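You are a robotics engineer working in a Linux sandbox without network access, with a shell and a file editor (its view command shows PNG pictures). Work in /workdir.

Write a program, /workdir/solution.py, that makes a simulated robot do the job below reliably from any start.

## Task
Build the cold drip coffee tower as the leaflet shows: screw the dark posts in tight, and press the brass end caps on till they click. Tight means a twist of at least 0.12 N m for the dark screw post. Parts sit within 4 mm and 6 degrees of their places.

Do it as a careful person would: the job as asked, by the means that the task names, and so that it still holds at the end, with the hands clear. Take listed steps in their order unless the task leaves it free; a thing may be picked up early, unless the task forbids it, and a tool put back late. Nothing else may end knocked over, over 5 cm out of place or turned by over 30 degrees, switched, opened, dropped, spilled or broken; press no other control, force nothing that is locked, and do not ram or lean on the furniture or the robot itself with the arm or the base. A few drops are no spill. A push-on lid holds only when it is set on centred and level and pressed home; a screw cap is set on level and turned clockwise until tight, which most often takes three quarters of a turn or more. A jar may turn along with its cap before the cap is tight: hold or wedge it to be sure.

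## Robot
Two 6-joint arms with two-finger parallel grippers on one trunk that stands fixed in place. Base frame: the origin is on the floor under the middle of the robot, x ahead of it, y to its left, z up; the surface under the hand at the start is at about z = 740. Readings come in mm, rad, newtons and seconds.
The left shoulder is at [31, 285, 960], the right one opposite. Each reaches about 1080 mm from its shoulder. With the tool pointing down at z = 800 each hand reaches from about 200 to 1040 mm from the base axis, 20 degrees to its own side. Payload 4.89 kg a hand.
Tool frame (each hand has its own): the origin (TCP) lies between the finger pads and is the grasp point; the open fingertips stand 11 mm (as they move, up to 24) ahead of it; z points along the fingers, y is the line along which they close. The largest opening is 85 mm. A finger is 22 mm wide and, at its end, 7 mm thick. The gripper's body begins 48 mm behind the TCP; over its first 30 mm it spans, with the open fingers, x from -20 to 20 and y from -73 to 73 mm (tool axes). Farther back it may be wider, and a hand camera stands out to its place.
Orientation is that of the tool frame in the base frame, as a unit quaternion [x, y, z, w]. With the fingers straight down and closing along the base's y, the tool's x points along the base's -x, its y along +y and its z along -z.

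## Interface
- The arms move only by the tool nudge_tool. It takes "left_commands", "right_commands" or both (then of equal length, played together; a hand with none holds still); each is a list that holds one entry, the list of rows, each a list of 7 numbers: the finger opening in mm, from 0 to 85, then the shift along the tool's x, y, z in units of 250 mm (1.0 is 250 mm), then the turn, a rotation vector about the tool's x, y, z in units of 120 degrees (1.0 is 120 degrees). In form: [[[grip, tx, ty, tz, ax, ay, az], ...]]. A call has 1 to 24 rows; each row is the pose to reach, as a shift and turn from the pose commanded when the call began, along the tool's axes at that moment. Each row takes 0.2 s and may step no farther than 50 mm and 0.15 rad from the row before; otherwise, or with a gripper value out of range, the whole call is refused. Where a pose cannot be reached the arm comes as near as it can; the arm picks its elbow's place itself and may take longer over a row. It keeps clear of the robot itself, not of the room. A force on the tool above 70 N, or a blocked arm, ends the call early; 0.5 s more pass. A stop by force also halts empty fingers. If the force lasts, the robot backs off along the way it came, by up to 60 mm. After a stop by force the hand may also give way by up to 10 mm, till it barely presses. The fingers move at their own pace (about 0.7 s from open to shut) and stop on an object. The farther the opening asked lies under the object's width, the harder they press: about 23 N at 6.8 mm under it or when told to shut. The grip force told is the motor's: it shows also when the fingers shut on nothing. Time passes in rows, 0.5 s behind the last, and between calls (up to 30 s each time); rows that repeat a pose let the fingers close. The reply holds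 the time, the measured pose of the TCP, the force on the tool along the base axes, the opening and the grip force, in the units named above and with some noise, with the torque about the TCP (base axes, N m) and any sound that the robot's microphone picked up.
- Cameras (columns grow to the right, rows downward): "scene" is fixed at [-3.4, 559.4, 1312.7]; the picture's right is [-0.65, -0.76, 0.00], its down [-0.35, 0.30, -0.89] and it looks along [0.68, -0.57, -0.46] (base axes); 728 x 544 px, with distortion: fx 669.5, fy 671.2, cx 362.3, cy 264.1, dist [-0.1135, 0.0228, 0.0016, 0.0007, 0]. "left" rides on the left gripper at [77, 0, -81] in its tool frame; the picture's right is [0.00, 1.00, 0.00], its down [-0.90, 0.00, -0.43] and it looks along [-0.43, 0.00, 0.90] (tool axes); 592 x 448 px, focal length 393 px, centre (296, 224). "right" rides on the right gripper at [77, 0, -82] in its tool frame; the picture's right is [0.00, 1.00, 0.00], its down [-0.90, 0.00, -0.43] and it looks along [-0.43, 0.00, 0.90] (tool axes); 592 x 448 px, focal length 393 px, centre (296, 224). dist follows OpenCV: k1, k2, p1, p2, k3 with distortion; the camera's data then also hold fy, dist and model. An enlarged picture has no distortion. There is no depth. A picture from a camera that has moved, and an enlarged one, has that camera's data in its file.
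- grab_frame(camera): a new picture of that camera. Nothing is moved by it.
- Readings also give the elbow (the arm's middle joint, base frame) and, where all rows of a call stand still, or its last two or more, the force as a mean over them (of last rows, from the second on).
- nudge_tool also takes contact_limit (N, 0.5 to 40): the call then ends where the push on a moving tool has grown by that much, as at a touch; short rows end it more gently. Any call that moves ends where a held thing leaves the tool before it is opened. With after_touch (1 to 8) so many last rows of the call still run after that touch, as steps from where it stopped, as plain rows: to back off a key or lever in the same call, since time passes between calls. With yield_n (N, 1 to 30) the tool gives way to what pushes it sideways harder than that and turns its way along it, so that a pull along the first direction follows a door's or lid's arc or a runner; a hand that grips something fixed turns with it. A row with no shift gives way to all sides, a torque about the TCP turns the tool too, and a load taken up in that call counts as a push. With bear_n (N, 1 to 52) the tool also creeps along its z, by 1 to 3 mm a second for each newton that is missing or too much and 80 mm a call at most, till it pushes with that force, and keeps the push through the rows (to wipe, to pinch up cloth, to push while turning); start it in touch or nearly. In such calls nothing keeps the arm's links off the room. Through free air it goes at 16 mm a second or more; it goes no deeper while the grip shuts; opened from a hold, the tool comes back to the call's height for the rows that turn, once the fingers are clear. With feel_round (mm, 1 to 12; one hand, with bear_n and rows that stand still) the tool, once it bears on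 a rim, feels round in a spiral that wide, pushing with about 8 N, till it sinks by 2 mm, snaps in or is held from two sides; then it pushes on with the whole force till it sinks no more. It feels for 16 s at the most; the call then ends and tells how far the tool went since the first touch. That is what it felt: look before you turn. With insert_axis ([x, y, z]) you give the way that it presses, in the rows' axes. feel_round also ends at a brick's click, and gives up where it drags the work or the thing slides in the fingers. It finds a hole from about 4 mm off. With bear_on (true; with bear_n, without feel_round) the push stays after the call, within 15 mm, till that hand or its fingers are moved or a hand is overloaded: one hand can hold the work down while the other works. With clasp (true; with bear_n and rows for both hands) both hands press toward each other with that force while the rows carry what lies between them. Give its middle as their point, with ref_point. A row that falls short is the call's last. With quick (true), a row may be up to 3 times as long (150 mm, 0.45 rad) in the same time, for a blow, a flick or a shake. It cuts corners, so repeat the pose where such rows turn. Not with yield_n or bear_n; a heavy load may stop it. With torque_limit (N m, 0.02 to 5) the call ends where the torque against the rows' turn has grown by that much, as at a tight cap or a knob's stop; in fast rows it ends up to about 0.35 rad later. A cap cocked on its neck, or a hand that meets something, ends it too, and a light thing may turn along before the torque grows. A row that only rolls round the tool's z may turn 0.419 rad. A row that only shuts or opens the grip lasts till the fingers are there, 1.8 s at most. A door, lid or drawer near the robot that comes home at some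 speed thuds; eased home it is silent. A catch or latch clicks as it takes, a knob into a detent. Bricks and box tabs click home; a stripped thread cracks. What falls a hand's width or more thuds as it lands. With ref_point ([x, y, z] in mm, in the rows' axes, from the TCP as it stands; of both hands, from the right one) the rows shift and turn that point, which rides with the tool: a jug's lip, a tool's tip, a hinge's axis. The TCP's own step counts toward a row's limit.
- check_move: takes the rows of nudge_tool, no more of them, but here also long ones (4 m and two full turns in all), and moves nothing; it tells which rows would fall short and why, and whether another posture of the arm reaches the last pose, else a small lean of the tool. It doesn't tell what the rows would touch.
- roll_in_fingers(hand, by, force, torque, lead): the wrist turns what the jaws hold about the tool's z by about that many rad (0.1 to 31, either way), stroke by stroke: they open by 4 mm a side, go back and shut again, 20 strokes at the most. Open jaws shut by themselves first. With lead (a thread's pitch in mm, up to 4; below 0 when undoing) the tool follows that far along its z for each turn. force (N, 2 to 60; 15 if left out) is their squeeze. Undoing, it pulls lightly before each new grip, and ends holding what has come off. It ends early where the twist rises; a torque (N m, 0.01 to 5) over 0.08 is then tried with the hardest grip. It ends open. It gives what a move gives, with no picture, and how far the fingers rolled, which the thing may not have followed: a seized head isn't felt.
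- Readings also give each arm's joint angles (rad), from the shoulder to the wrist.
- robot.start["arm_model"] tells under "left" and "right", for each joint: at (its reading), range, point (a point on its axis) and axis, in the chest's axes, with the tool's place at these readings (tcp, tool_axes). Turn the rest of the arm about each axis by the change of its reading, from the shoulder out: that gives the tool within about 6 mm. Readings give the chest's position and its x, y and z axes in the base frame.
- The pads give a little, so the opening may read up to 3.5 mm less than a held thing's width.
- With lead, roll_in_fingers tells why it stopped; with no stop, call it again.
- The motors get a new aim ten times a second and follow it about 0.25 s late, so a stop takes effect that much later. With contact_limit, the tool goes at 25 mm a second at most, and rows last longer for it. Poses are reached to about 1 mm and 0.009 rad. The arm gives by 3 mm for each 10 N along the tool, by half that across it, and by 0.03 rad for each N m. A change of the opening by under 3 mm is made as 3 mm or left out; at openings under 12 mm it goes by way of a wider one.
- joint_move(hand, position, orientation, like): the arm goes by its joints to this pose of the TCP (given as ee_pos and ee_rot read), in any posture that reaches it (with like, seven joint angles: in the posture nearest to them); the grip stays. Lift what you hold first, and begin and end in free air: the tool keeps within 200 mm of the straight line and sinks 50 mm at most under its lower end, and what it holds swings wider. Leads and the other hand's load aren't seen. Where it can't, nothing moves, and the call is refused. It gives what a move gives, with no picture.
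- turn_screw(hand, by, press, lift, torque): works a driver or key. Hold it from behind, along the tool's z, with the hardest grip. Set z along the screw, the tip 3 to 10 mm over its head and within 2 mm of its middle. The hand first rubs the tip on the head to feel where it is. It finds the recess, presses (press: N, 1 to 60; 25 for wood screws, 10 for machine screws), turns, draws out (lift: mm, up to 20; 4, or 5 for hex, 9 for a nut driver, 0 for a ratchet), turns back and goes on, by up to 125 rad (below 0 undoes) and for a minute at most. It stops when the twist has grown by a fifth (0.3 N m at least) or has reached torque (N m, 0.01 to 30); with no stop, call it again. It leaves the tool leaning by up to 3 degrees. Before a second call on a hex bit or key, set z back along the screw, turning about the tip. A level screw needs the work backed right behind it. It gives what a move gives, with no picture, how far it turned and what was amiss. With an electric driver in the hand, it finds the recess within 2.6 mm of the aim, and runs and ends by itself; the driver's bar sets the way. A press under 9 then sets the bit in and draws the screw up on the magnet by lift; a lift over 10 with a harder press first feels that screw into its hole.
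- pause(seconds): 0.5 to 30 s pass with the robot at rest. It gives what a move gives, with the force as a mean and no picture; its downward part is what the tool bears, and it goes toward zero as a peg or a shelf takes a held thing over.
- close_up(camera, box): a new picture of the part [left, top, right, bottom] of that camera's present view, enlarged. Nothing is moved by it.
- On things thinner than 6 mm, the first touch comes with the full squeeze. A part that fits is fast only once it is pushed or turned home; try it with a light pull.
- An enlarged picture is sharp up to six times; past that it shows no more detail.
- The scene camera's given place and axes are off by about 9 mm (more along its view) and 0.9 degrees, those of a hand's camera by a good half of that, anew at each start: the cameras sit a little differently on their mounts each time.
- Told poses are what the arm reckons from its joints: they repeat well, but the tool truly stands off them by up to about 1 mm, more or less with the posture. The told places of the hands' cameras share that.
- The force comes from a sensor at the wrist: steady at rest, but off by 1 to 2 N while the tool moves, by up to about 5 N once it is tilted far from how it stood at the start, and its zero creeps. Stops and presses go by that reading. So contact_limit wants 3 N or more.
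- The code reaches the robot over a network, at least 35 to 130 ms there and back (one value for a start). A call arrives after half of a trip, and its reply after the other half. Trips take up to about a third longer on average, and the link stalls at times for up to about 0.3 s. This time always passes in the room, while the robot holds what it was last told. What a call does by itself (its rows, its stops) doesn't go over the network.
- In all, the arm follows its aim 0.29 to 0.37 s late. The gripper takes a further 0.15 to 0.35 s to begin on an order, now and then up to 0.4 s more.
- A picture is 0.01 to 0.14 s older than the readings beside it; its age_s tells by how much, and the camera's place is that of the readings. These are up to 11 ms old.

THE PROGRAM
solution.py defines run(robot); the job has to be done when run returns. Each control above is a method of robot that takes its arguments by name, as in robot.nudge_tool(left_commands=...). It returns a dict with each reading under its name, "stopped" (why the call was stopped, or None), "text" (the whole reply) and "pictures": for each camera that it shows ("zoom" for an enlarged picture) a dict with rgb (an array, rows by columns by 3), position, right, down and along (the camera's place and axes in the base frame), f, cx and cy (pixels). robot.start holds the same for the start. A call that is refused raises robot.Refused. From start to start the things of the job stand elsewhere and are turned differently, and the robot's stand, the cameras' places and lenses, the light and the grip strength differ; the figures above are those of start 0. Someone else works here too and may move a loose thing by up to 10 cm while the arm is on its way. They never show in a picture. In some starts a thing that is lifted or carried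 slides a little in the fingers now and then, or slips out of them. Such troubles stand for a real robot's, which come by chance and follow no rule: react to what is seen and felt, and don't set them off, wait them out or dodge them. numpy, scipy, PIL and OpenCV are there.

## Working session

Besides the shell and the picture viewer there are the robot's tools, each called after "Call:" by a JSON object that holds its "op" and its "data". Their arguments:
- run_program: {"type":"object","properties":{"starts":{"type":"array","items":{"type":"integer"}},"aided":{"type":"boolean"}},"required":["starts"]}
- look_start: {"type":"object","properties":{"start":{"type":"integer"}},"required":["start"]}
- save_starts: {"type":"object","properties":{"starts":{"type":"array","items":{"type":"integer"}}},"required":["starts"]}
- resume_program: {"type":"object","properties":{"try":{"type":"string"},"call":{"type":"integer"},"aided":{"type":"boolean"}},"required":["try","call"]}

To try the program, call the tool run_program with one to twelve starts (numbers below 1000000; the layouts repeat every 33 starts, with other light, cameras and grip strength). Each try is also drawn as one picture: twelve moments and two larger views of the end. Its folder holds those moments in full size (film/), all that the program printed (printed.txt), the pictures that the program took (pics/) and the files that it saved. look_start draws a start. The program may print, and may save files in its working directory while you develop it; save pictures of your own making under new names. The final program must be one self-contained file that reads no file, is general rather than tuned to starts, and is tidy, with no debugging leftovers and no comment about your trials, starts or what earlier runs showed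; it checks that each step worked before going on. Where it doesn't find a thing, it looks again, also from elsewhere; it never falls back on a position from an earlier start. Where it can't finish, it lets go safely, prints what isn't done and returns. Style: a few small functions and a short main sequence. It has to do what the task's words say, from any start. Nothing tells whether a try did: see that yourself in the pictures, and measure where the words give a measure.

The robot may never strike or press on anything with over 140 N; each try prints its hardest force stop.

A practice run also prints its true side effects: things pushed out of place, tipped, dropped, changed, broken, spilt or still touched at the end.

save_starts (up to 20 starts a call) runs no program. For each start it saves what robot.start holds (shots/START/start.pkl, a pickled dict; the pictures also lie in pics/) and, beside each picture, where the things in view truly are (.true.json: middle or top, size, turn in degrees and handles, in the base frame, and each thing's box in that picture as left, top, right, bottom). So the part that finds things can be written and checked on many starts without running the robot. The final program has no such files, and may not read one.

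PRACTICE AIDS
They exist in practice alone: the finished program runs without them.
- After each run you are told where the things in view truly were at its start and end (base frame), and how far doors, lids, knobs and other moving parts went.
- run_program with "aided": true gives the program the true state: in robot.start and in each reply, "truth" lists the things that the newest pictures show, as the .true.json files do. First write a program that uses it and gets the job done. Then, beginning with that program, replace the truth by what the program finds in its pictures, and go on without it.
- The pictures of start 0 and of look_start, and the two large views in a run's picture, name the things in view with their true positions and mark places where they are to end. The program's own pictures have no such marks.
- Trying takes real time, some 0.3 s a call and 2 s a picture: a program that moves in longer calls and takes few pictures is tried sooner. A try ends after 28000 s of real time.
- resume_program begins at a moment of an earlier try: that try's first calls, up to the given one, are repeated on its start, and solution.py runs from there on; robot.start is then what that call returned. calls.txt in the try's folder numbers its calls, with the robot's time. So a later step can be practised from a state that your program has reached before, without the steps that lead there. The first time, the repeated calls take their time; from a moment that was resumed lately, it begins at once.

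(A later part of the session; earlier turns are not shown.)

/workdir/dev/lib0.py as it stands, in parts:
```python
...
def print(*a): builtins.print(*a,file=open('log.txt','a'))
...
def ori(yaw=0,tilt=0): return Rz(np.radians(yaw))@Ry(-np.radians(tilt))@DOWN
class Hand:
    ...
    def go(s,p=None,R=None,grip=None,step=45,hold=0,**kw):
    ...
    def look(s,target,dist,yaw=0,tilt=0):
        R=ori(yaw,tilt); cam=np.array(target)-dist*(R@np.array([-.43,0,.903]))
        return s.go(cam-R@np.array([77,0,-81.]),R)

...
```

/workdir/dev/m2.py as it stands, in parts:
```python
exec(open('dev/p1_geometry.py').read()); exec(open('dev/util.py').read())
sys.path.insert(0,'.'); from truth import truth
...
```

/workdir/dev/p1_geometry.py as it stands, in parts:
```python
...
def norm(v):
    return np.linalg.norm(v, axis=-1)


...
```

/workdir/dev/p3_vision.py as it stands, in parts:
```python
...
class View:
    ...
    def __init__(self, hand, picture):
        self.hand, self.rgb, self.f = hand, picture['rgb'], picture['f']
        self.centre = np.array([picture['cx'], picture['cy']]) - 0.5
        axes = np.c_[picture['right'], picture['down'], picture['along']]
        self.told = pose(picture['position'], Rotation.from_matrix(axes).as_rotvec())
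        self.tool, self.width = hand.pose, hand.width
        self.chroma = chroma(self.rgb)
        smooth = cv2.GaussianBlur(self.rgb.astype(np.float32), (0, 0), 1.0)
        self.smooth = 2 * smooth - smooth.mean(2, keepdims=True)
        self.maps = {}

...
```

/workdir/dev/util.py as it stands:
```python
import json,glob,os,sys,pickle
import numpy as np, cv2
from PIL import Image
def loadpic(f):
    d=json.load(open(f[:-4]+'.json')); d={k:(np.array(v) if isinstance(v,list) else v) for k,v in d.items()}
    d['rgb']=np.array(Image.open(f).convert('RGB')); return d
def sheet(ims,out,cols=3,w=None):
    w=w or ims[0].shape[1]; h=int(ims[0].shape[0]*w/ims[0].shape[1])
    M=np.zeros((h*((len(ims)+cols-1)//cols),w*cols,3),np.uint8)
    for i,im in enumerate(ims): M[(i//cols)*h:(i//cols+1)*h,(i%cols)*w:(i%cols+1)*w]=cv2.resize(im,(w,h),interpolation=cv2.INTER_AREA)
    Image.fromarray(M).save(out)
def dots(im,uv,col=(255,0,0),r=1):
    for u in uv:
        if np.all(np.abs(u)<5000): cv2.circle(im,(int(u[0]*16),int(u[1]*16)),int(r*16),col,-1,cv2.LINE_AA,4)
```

```bash
cd /workdir; for d in runs/014_*; do echo $d $(wc -l < $d/out.txt); sed 's/\.0//g; s/, /,/g' $d/out.txt | grep -v '^[0-9]* \((-\?[01],\[-\?[012],-\?[012]\],[01]) \?\)\{5\}$' | cut -c1-250; done
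```

```text
runs/014_start10 5
3 (1,[-0,-0],0) ('stopped in row 6 (right hand): the held thing left the tool; the commanded pose is now the measured one','thud',[611.2,-475.8,1020],[343,-433,458],122)
down [{'name': 'coffee basket','centre': [819,-481,24],'size': [49,47,70],'yaw': 98,'tilt': 90,'foot_top_z': [-3,51]}]
runs/014_start2 22
4 (0,[-0,0],0) (1,[-1,-0],0) (2,[-0,-1],0) (1,[-1,-0],0) (1,[0,0],0)
7 (0,[-0,0],0) (1,[0,-0],0) (0,[-1,-1],0) (1,[0,-0],0) (2,[-0,-1],0)
16 (0,[-0,0],0) (0,[-0,-0],0) (2,[0,-0],1) (2,[-1,0],1) (2,[-0,0],1)
21 (0,[-0,-0],0) (0,[0,-0],0) (0,[1,-0],0) (0,[0,-0],0) (2,[0,0],0)
runs/014_start23 2
0 (0,[0,-0],0) ('stopped in row 4 (right hand): the held thing left the tool; the commanded pose is now the measured one',None,[578.5,-423.3,934],[515,-425,771],74)
down [{'name': 'coffee basket','centre': [515,-425,771],'size': [49,47,70],'yaw': 131,'tilt': 74,'foot_top_z': [733,810]}]
runs/014_start4 2
0 (1,[-0,0],0) ('stopped in row 6 (right hand): the held thing left the tool; the commanded pose is now the measured one','thud',[640.5,-221.8,1020.4],[567,-230,788],90)
down [{'name': 'coffee basket','centre': [567,-230,788],'size': [49,47,70],'yaw': 88,'tilt': 90,'foot_top_z': [758,818]}]
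```

```bash
cd /workdir; cat > solution.py <<'E'
exec(open('/workdir/dev/lib0.py').read())
import builtins
def out(*a): builtins.print(*a,file=open('out.txt','a'))
def run(robot):
    L,R=Hand(robot,'left'),Hand(robot,'right')
    def see(name):
        return [t for t in robot.grab_frame(camera='right')['truth'] if t['name'].endswith(name)]
    R.look([680,-420,770],420); T=see('basket')
    if not T: R.look([680,-250,770],420); T=see('basket')
    P=T[0]['centre'][:2]
    for k in range(20):
        R.go([*P,900],ori(0),grip=66,hold=2); t=see('basket')
        if not t or t[0]['tilt']>3: out('down',t); return
        if np.hypot(*(np.array(P)-t[0]['centre'][:2]))>4: out('moved',P,t[0]['centre'])
        P=t[0]['centre'][:2]; R.go([*P,900],hold=1)
        R.go([*P,795],hold=2); R.go(grip=45.5,hold=1); z0=R.p[2]-740; row=[R.last['right_gripper_width'],R.last['right_grip_force']]
        for q in ([*P,960],[620,-300,960],[*P,960],[*P,840]):
            r=R.go(q,step=10,hold=1); t=see('basket')
            if r['stopped'] or not t or r['right_grip_force']<3: row.append((r['stopped'],r.get('heard'),r['right_gripper_width'],r['right_grip_force'],t and t[0]['centre'],t and t[0]['tilt'])); break
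            row.append((round(R.p[2]-t[0]['foot_top_z'][0]-z0),(np.array(t[0]['centre'][:2])-R.p[:2]).round().tolist(),t[0]['tilt']))
        out(k,*row)
        if len(row[-1])==3: R.go([*P,785],contact_limit=5)
        R.go(grip=70,hold=1); R.go([*R.p[:2],max(900,R.p[2])])
E
```

```text
(no output)
```

Call:
{"op": "run_program", "data": {"starts": [4,10,23,37], "aided": true}}

```text
start 4: the program ran to its end; ended at 519 s after 322 calls; force stops 0; side effects: none; picture: runs/015_start4/film.png
truly, at the start (base frame, mm): drip tower base middle [569.0, -48.0, 750.0], turned 116.0 degrees; pale long post middle [817.0, 188.0, 838.0], turned -91.0 degrees; pale long post middle [815.0, 132.0, 838.0], turned -91.0 degrees; pale long post middle [814.0, 76.0, 838.0], turned -91.0 degrees; pale long post middle [812.0, 20.0, 838.0], turned -91.0 degrees; tower plate middle [522.0, 182.0, 759.0], turned -92.0 degrees; tower plate middle [540.0, -270.0, 759.0], turned -90.0 degrees; coffee carafe middle [650.0, -509.0, 778.0], turned -135.0 degrees; glass funnel middle [816.0, -182.0, 783.0], turned 14.0 degrees; coffee basket middle [641.0, -222.0, 775.0], turned 179.0 degrees; drip screen middle [517.0, -400.0, 751.0], turned 12.0 degrees; water globe middle [836.0, -344.0, 803.0], turned 164.0 degrees; globe lid middle [542.0, -489.0, 757.0], turned 146.0 degrees; dark screw post middle [757.0, 189.0, 821.0], turned -91.0 degrees; brass end cap middle [624.0, 200.0, 752.0], turned -126.0 degrees; dark screw post middle [755.0, 133.0, 821.0], turned -91.0 degrees
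truly, at the end (base frame, mm): drip tower base middle [569.0, -48.0, 750.0], turned 116.0 degrees; pale long post middle [817.0, 188.0, 838.0], turned -91.0 degrees; pale long post middle [815.0, 132.0, 838.0], turned -91.0 degrees; pale long post middle [814.0, 76.0, 838.0], turned -91.0 degrees; pale long post middle [812.0, 20.0, 838.0], turned -91.0 degrees; tower plate middle [522.0, 182.0, 759.0], turned -92.0 degrees; tower plate middle [540.0, -270.0, 759.0], turned -90.0 degrees; coffee carafe middle [650.0, -509.0, 778.0], turned -135.0 degrees; glass funnel middle [816.0, -182.0, 783.0], turned 14.0 degrees; coffee basket middle [644.0, -224.0, 775.0], turned -180.0 degrees; drip screen middle [517.0, -400.0, 751.0], turned 12.0 degrees; water globe middle [836.0, -344.0, 803.0], turned 164.0 degrees; globe lid middle [542.0, -489.0, 757.0], turned 146.0 degrees; dark screw post middle [757.0, 189.0, 821.0], turned -91.0 degrees; brass end cap middle [624.0, 200.0, 752.0], turned -126.0 degrees; dark screw post middle [755.0, 133.0, 821.0], turned -91.0 degrees

start 10: the program ran to its end; ended at 58 s after 35 calls; force stops 0; side effects: none; picture: runs/015_start10/film.png
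truly, at the start (base frame, mm): drip tower base middle [836.0, -77.0, 750.0], turned 13.0 degrees; pale long post middle [885.0, 250.0, 838.0], turned -73.0 degrees; pale long post middle [901.0, 196.0, 838.0], turned -73.0 degrees; pale long post middle [917.0, 143.0, 838.0], turned -73.0 degrees; pale long post middle [934.0, 89.0, 838.0], turned -73.0 degrees; tower plate middle [632.0, 124.0, 759.0], turned -87.0 degrees; tower plate middle [618.0, -311.0, 759.0], turned -85.0 degrees; coffee carafe middle [937.0, -546.0, 778.0], turned -95.0 degrees; glass funnel middle [875.0, -186.0, 770.0], turned 99.0 degrees; coffee basket middle [612.0, -476.0, 775.0], turned -104.0 degrees; drip screen middle [853.0, -549.0, 751.0], turned -75.0 degrees; water globe middle [604.0, -93.0, 803.0], turned -74.0 degrees; globe lid middle [718.0, -523.0, 757.0], turned -120.0 degrees; dark screw post middle [827.0, 232.0, 821.0], turned -73.0 degrees; brass end cap middle [600.0, 274.0, 752.0], turned -66.0 degrees; dark screw post middle [844.0, 179.0, 821.0], turned -73.0 degrees
truly, at the end (base frame, mm): drip tower base middle [836.0, -77.0, 750.0], turned 13.0 degrees; pale long post middle [885.0, 250.0, 838.0], turned -73.0 degrees; pale long post middle [901.0, 196.0, 838.0], turned -73.0 degrees; pale long post middle [917.0, 143.0, 838.0], turned -73.0 degrees; pale long post middle [934.0, 89.0, 838.0], turned -73.0 degrees; tower plate middle [632.0, 124.0, 759.0], turned -87.0 degrees; tower plate middle [618.0, -311.0, 759.0], turned -85.0 degrees; coffee carafe middle [937.0, -546.0, 778.0], turned -95.0 degrees; glass funnel middle [875.0, -186.0, 770.0], turned 99.0 degrees; coffee basket middle [617.0, -436.0, 774.0], turned -127.0 degrees; drip screen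 middle [853.0, -549.0, 751.0], turned -75.0 degrees; water globe middle [604.0, -93.0, 803.0], turned -74.0 degrees; globe lid middle [718.0, -523.0, 757.0], turned -120.0 degrees; dark screw post middle [827.0, 232.0, 821.0], turned -73.0 degrees; brass end cap middle [600.0, 274.0, 752.0], turned -66.0 degrees; dark screw post middle [844.0, 179.0, 821.0], turned -73.0 degrees

start 23: the program ran to its end; ended at 531 s after 322 calls; force stops 0; side effects: none; picture: runs/015_start23/film.png
truly, at the start (base frame, mm): drip tower base middle [560.0, -54.0, 750.0], turned -89.0 degrees; pale long post middle [838.0, 170.0, 838.0], turned -127.0 degrees; pale long post middle [804.0, 126.0, 838.0], turned -127.0 degrees; pale long post middle [770.0, 81.0, 838.0], turned -127.0 degrees; pale long post middle [736.0, 37.0, 838.0], turned -127.0 degrees; tower plate middle [545.0, 169.0, 759.0], turned -88.0 degrees; tower plate middle [586.0, -264.0, 759.0], turned -85.0 degrees; coffee carafe middle [674.0, -551.0, 778.0], turned -145.0 degrees; glass funnel middle [797.0, -103.0, 783.0], turned 22.0 degrees; coffee basket middle [578.0, -423.0, 775.0], turned 169.0 degrees; drip screen middle [557.0, -578.0, 751.0], turned -55.0 degrees; water globe middle [809.0, -468.0, 803.0], turned 156.0 degrees; globe lid middle [484.0, -420.0, 757.0], turned 177.0 degrees; dark screw post middle [790.0, 206.0, 821.0], turned -127.0 degrees; brass end cap middle [497.0, 352.0, 752.0], turned -112.0 degrees; dark screw post middle [756.0, 162.0, 821.0], turned -127.0 degrees
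truly, at the end (base frame, mm): drip tower base middle [560.0, -54.0, 750.0], turned -89.0 degrees; pale long post middle [838.0, 170.0, 838.0], turned -127.0 degrees; pale long post middle [804.0, 126.0, 838.0], turned -127.0 degrees; pale long post middle [770.0, 81.0, 838.0], turned -127.0 degrees; pale long post middle [736.0, 37.0, 838.0], turned -127.0 degrees; tower plate middle [545.0, 169.0, 759.0], turned -88.0 degrees; tower plate middle [586.0, -264.0, 759.0], turned -85.0 degrees; coffee carafe middle [674.0, -551.0, 778.0], turned -145.0 degrees; glass funnel middle [797.0, -103.0, 783.0], turned 22.0 degrees; coffee basket middle [579.0, -422.0, 775.0], turned 179.0 degrees; drip screen middle [557.0, -578.0, 751.0], turned -55.0 degrees; water globe middle [809.0, -468.0, 803.0], turned 156.0 degrees; globe lid middle [484.0, -420.0, 757.0], turned 177.0 degrees; dark screw post middle [790.0, 206.0, 821.0], turned -127.0 degrees; brass end cap middle [497.0, 352.0, 752.0], turned -112.0 degrees; dark screw post middle [756.0, 162.0, 821.0], turned -127.0 degrees

start 37: the program ran to its end; ended at 473 s after 312 calls; force stops 0; side effects: none; picture: runs/015_start37/film.png
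truly, at the start (base frame, mm): drip tower base middle [569.0, -48.0, 750.0], turned 116.0 degrees; pale long post middle [817.0, 188.0, 838.0], turned -91.0 degrees; pale long post middle [815.0, 132.0, 838.0], turned -91.0 degrees; pale long post middle [814.0, 76.0, 838.0], turned -91.0 degrees; pale long post middle [812.0, 20.0, 838.0], turned -91.0 degrees; tower plate middle [522.0, 182.0, 759.0], turned -92.0 degrees; tower plate middle [540.0, -270.0, 759.0], turned -90.0 degrees; coffee carafe middle [650.0, -509.0, 778.0], turned -135.0 degrees; glass funnel middle [816.0, -182.0, 783.0], turned 14.0 degrees; coffee basket middle [641.0, -222.0, 775.0], turned 179.0 degrees; drip screen middle [517.0, -400.0, 751.0], turned 12.0 degrees; water globe middle [836.0, -344.0, 803.0], turned 164.0 degrees; globe lid middle [542.0, -489.0, 757.0], turned 146.0 degrees; dark screw post middle [757.0, 189.0, 821.0], turned -91.0 degrees; brass end cap middle [624.0, 200.0, 752.0], turned -126.0 degrees; dark screw post middle [755.0, 133.0, 821.0], turned -91.0 degrees
truly, at the end (base frame, mm): drip tower base middle [569.0, -48.0, 750.0], turned 116.0 degrees; pale long post middle [817.0, 188.0, 838.0], turned -91.0 degrees; pale long post middle [815.0, 132.0, 838.0], turned -91.0 degrees; pale long post middle [814.0, 76.0, 838.0], turned -91.0 degrees; pale long post middle [812.0, 20.0, 838.0], turned -91.0 degrees; tower plate middle [522.0, 182.0, 759.0], turned -92.0 degrees; tower plate middle [540.0, -270.0, 759.0], turned -90.0 degrees; coffee carafe middle [650.0, -509.0, 778.0], turned -135.0 degrees; glass funnel middle [816.0, -182.0, 783.0], turned 14.0 degrees; coffee basket middle [643.0, -220.0, 775.0], turned 176.0 degrees; drip screen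 middle [517.0, -400.0, 751.0], turned 12.0 degrees; water globe middle [836.0, -344.0, 803.0], turned 164.0 degrees; globe lid middle [542.0, -489.0, 757.0], turned 146.0 degrees; dark screw post middle [757.0, 189.0, 821.0], turned -91.0 degrees; brass end cap middle [624.0, 200.0, 752.0], turned -126.0 degrees; dark screw post middle [755.0, 133.0, 821.0], turned -91.0 degrees
```

```bash
cd /workdir; for d in runs/015_*; do echo $d $(wc -l < $d/out.txt); head -1 $d/out.txt; sed 's/\.0//g; s/, /,/g' $d/out.txt | grep -v '^[0-9]* [0-9.]* [0-9.]* \((-\?[01],\[-\?[012],-\?[012]\],[01]) \?\)\{4\}$' | cut -c1-250; done
```

```text
runs/015_start10 3
0 46.6 17.9 (0, [0.0, -0.0], 0) (0, [0.0, 0.0], 0) (0, [-0.0, 0.0], 0) (0, [0.0, 0.0], 0)
1 46.6 17.6 (0,[-0,-0],0) (0,[0,0],0) (0,[0,-0],0) ('stopped in row 12 (right hand): the held thing left the tool; the commanded pose is now the measured one','thud',44.8,0.2,[617,-436,774],65)
down [{'name': 'coffee basket','centre': [617,-436,774],'size': [49,47,70],'yaw': -127,'tilt': 65,'foot_top_z': [733,816]}]
runs/015_start23 20
0 48.0 17.1 (0, [1.0, -0.0], 0) (0, [1.0, 0.0], 0) (0, [1.0, 0.0], 0) (-1, [1.0, 0.0], 0)
runs/015_start37 20
0 46.9 17.8 (0, [-0.0, 0.0], 0) (-1, [-1.0, -0.0], 0) (0, [-1.0, -0.0], 0) (0, [-0.0, 0.0], 0)
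1 46.9 3.4 (None,None,46.9,2.7,[640,-222,940],0)
16 46.9 2.6 (0,[2,0],0) (0,[1,0],0) (None,None,46.9,2.8,[644,-220,939],0)
runs/015_start4 20
0 46.8 4.9 (0, [-0.0, 0.0], 0) (0, [-1.0, 0.0], 0) (0, [0.0, -0.0], 0) (0, [-0.0, 0.0], 0)
17 46.8 18.8 (0,[0,0],0) (0,[0,0],0) (3,[-0,0],0) (3,[0,0],0)
```

```bash
cd /workdir
cat > /tmp/prof.py <<'E'
exec(open('dev/util.py').read())
def rect(f,foot,W,H,S,scale=1):
    d=loadpic(f); foot=np.array(foot,float); a=foot-d['position']; a[2]=0; a/=np.linalg.norm(a); e=np.array([a[1],-a[0],0])
    u,v=np.meshgrid((np.arange(W*S)/S-W/2),(H-8-np.arange(H*S)/S))
    P=foot+u[...,None]*e+v[...,None]*[0,0,1]-d['position']
    z=P@d['along']; im=cv2.remap(d['rgb'],(d['cx']-.5+d['f']*(P@d['right'])/z).astype('f4'),(d['cy']-.5+d['f']*(P@d['down'])/z).astype('f4'),cv2.INTER_CUBIC)
    im=np.clip((im.astype(float)-im.mean())*1.6+140,0,255).astype('u1')
    for k in range(0,H-8,10):
        y=int((H-8-k)*S); im[y,::4]=(255,0,0); cv2.putText(im,str(k),(0,y-2),0,.45,(200,0,0),1)
    for k in range(-W//20*10+10,W//2,10): im[::4,int((k+W/2)*S)]=(255,0,0)
    return im
ims=[rect('runs/011_start4/pics/087_zoom.png',[640,-131,1030],90,105,6),rect('runs/011_start4/pics/125_zoom.png',[641,-130,1035],80,105,6),rect('runs/011_start4/pics/145_zoom.png',[640,-131,1042],70,105,6),rect('runs/005_start4/pics/012_zoom.png',[836,-344,740],100,140,4.5)]
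a=np.hstack([i[:630] for i in ims])
ims=[rect('runs/011_start4/pics/165_zoom.png',[640,-128,1062],50,50,10),rect('runs/012_start4/pics/284_zoom.png',[641,129,1157],40,50,10),rect('runs/012_start4/pics/386_zoom.png',[640,-127,1152],70,50,10)]
b=np.hstack(ims); b=np.pad(b,((0,0),(0,a.shape[1]-b.shape[1]),(0,0)))
Image.fromarray(np.vstack([a,b])).save('pics/m.png')
E
python /tmp/prof.py
```

```text
(no output)
```

View /workdir/pics/m.png

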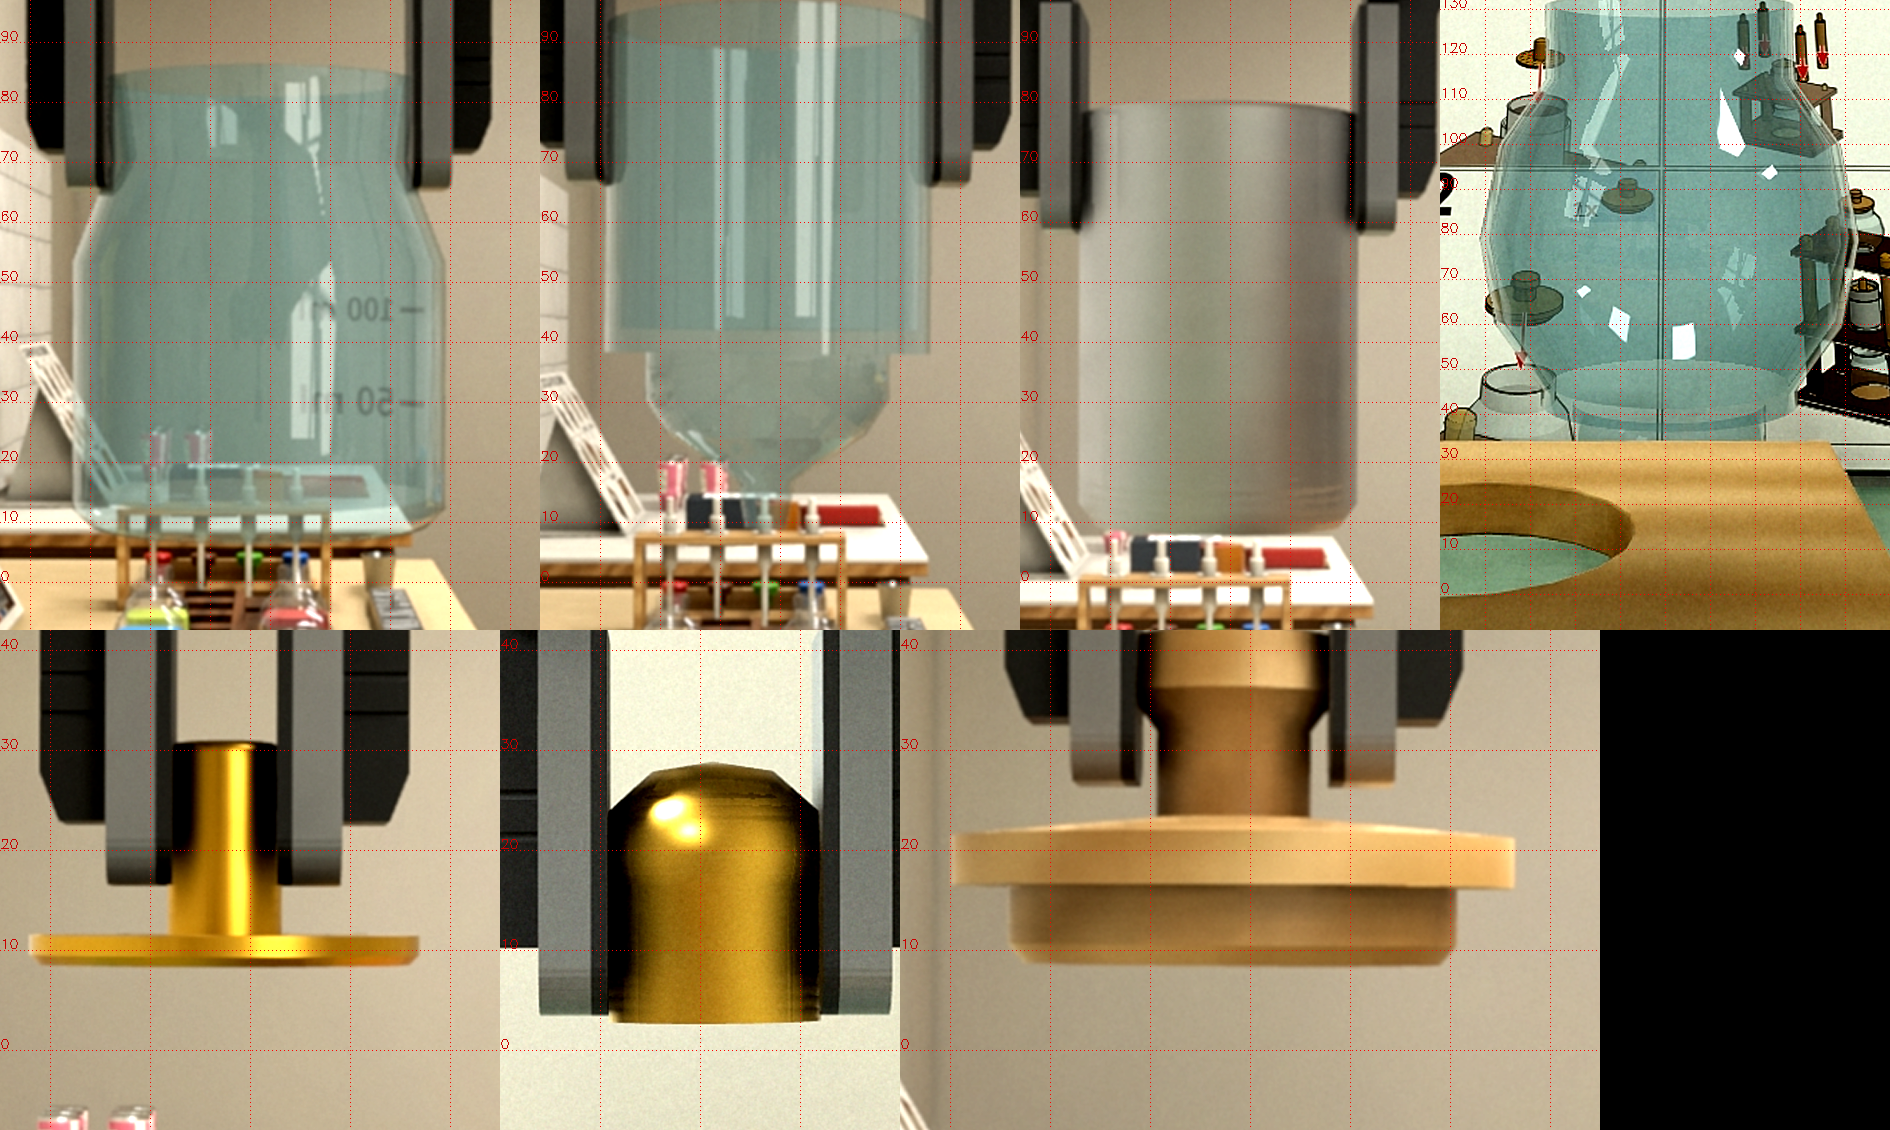

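```bash
cd /workdir; cat > /tmp/prof2.py <<'E'
exec(open('/tmp/prof.py').read().split("ims=[")[0])
ims=[rect('runs/012_start4/pics/285_right.png',[640,130,1162],170,230,3),rect('runs/011_start4/pics/126_left.png',[640,-130,1095],170,230,3),rect('runs/012_start4/pics/191_zoom.png',[640,131,1093],60,172.5,4)]
try: ims.append(rect('runs/008_start4/pics/032_right.png',[576.2,37,850],230,230,3))
except Exception as e: print(e)
Image.fromarray(np.hstack([i[:690] for i in ims])).save('pics/m.png')
import pickle
st=pickle.load(open('shots/0/start.pkl','rb'))
for j in st['arm_model']['left']['joints'] if 'joints' in st['arm_model']['left'] else [st['arm_model']['left']]: print(j)
E
python /tmp/prof2.py | cut -c1-900
```

```text
Traceback (most recent call last):
  File "/tmp/prof2.py", line 2, in <module>
    ims=[rect('runs/012_start4/pics/285_right.png',[640,130,1162],170,230,3),rect('runs/011_start4/pics/126_left.png',[640,-130,1095],170,230,3),rect('runs/012_start4/pics/191_zoom.png',[640,131,1093],60,172.5,4)]
                                                                                                                                                 ~~~~^^^^^^^^^^^^^^^^^^^^^^^^^^^^^^^^^^^^^^^^^^^^^^^^^^^^^^^^^^^^^^^
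  File "<string>", line 8, in rect
TypeError: 'float' object cannot be interpreted as an integer
```

View /workdir/pics/m.png

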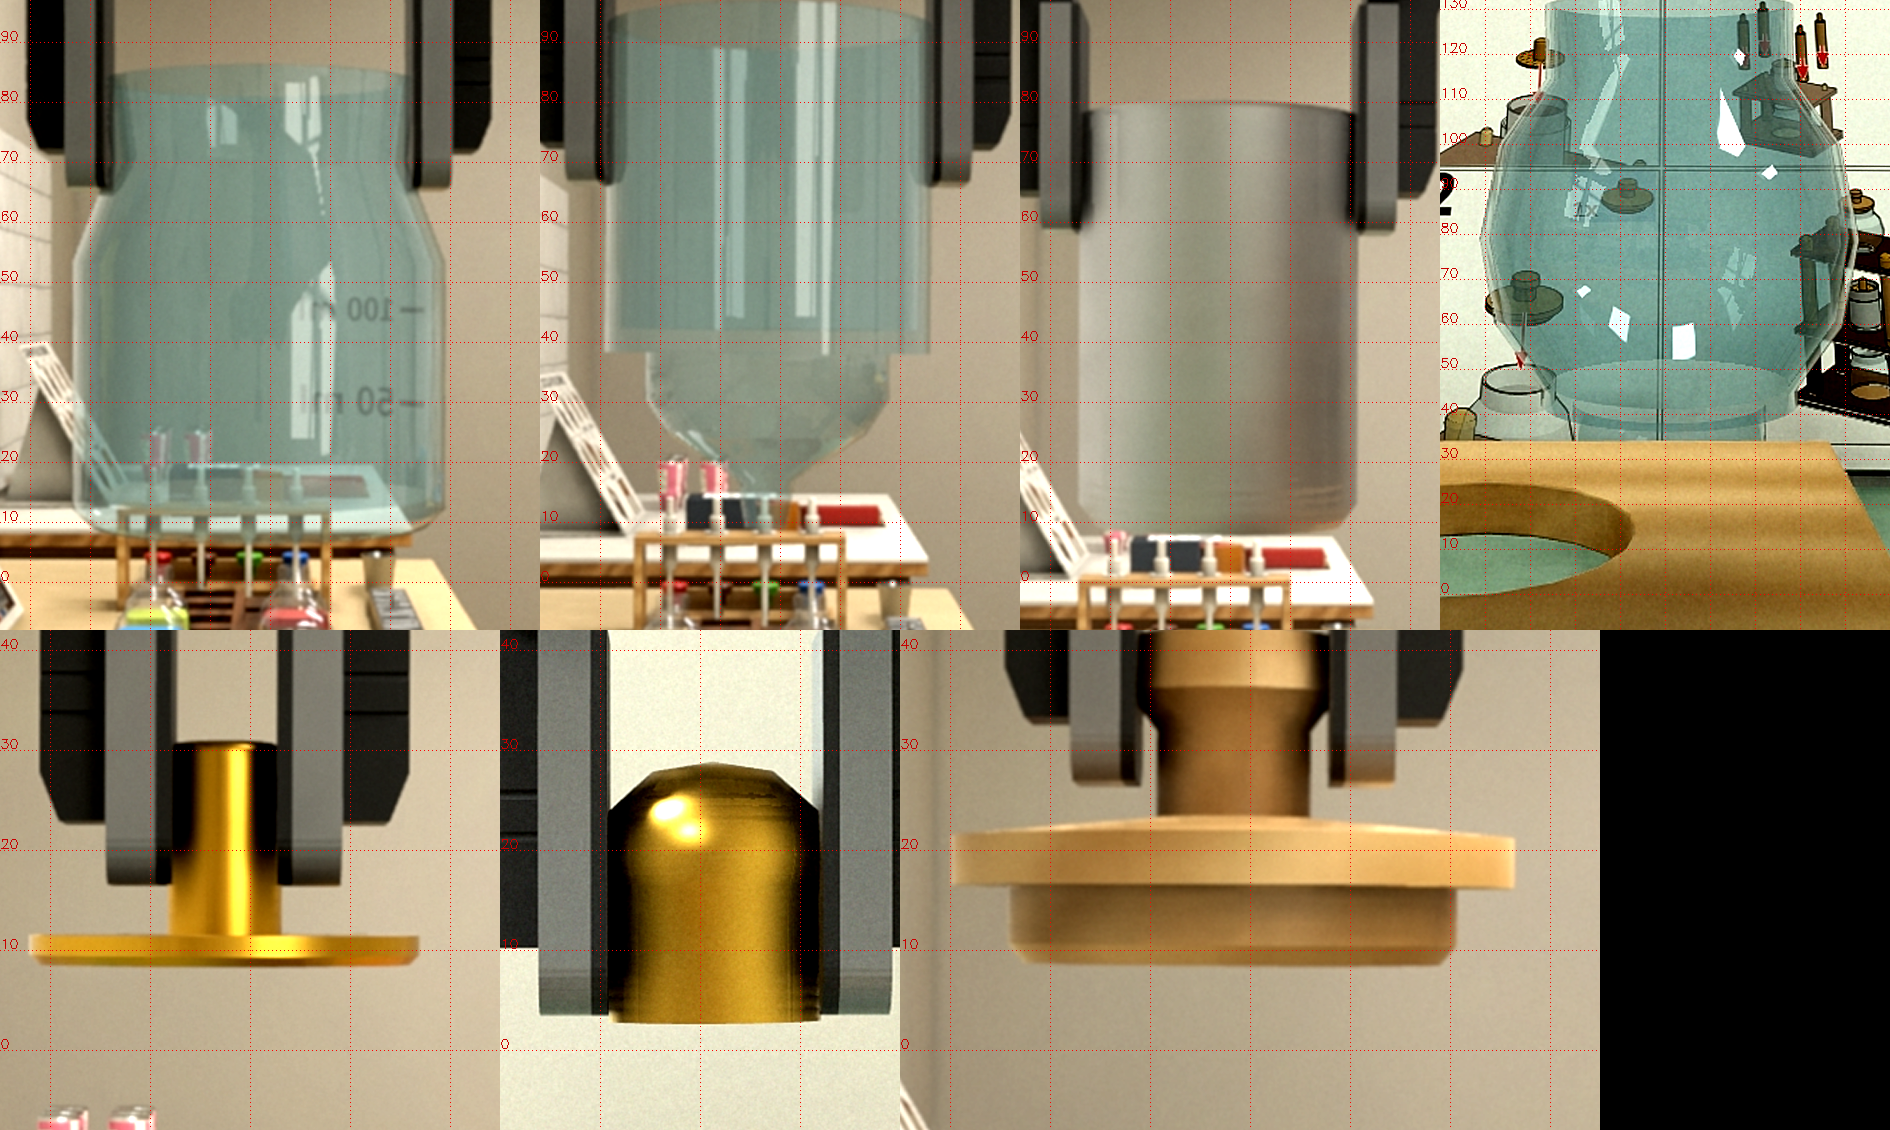

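```bash
cd /workdir; sed -i 's/60,172.5,4/60,174,4/' /tmp/prof2.py; python /tmp/prof2.py | cut -c1-200
```

```text
{'at': [0.2145, 0.18343, 0.0, 1.68791, 1.87204, 1.57115, 0.21555], 'range': [[-2.96706, 2.96706], [-1.65806, 1.95477], [0.0, 0.0], [0.03491, 2.86234], [-1.15192, 4.76475], [-2.96706, 2.96706], [-3.054
```

View /workdir/pics/m.png

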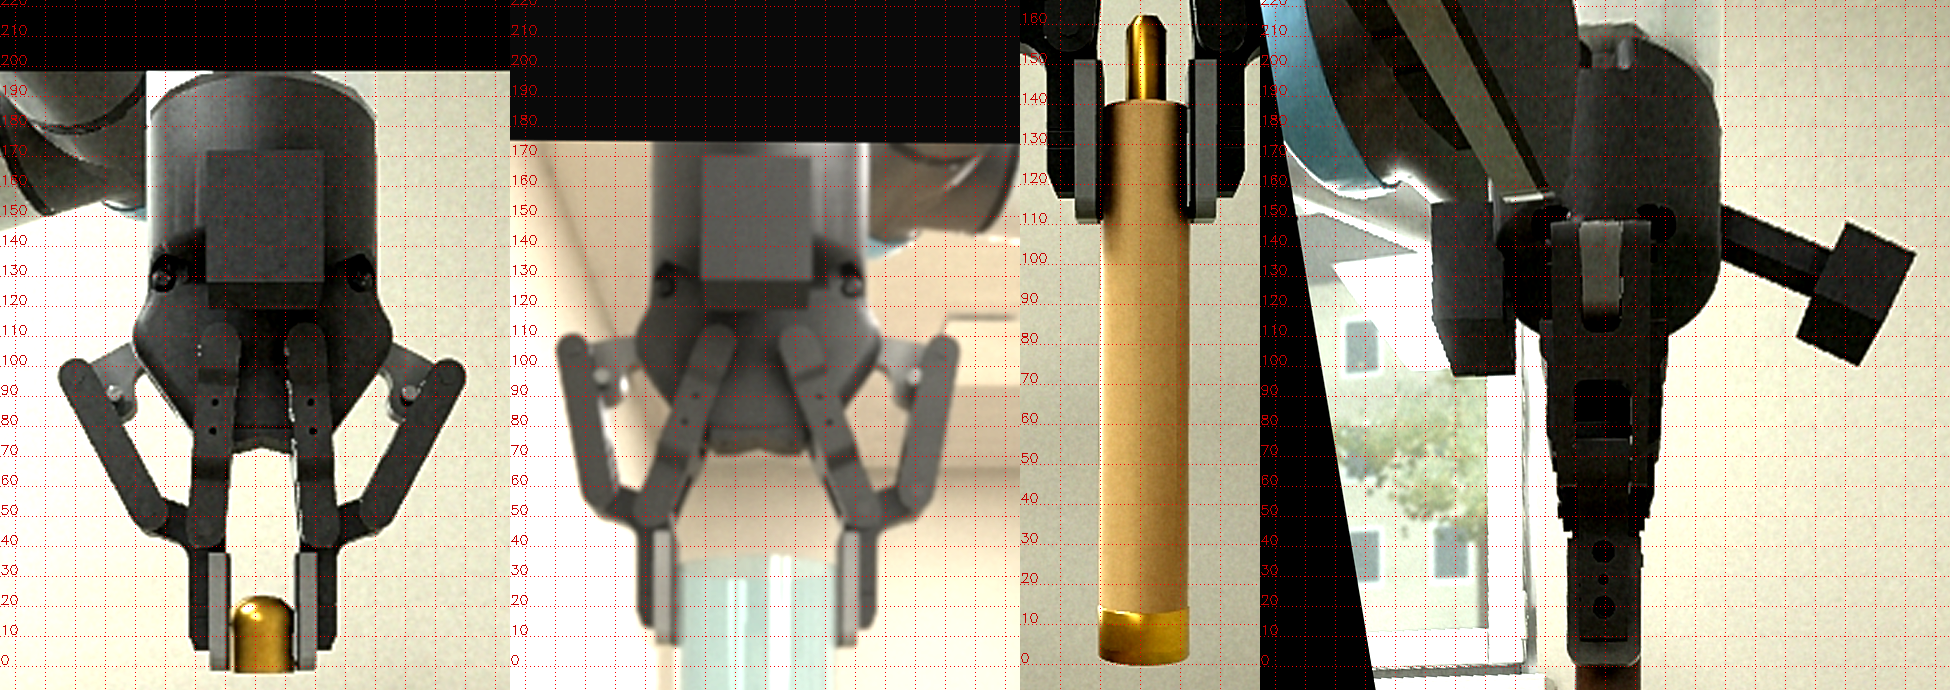

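```bash
cd /workdir; cat > /tmp/prof3.py <<'E'
exec(open('dev/util.py').read())
def top(f,c,yaw,W,H,S=2):
    d=loadpic(f); a=np.radians(yaw); ex=np.array([np.cos(a),np.sin(a),0]); ey=np.array([-ex[1],ex[0],0])
    u,v=np.meshgrid((np.arange(W*S)/S-W/2),(H/2-np.arange(H*S)/S))
    P=np.array(c)+u[...,None]*ex+v[...,None]*ey-d['position']
    z=P@d['along']; im=cv2.remap(d['rgb'],(d['cx']-.5+d['f']*(P@d['right'])/z).astype('f4'),(d['cy']-.5+d['f']*(P@d['down'])/z).astype('f4'),cv2.INTER_CUBIC)
    for k in range(-H//40*20+20,H//2,20): y=int((H/2-k)*S); im[y,::4]=(255,0,0); cv2.putText(im,str(k),(0,y-2),0,.4,(200,0,0),1)
    for k in range(-W//40*20+20,W//2,20): x=int((k+W/2)*S); im[::4,x]=(255,0,0); cv2.putText(im,str(k),(x,10),0,.35,(200,0,0),1)
    return im
p='runs/012_start4/pics/'
ims=[top(p+'293_left.png',[784.5,104.5,760],-91.7,300,200),top(p+'293_left.png',[540,-270,754],-90,300,200),top(p+'333_left.png',[522,182,754],-92,300,200),top(p+'333_left.png',[750,-280,786],-90,300,200),top(p+'400_left.png',[750,-280,786],-90,300,200),top(p+'388_right.png',[750,-280,786],-90,300,200)]
sheet(ims,'pics/m.png')
E
python /tmp/prof3.py
```

```text
(no output)
```

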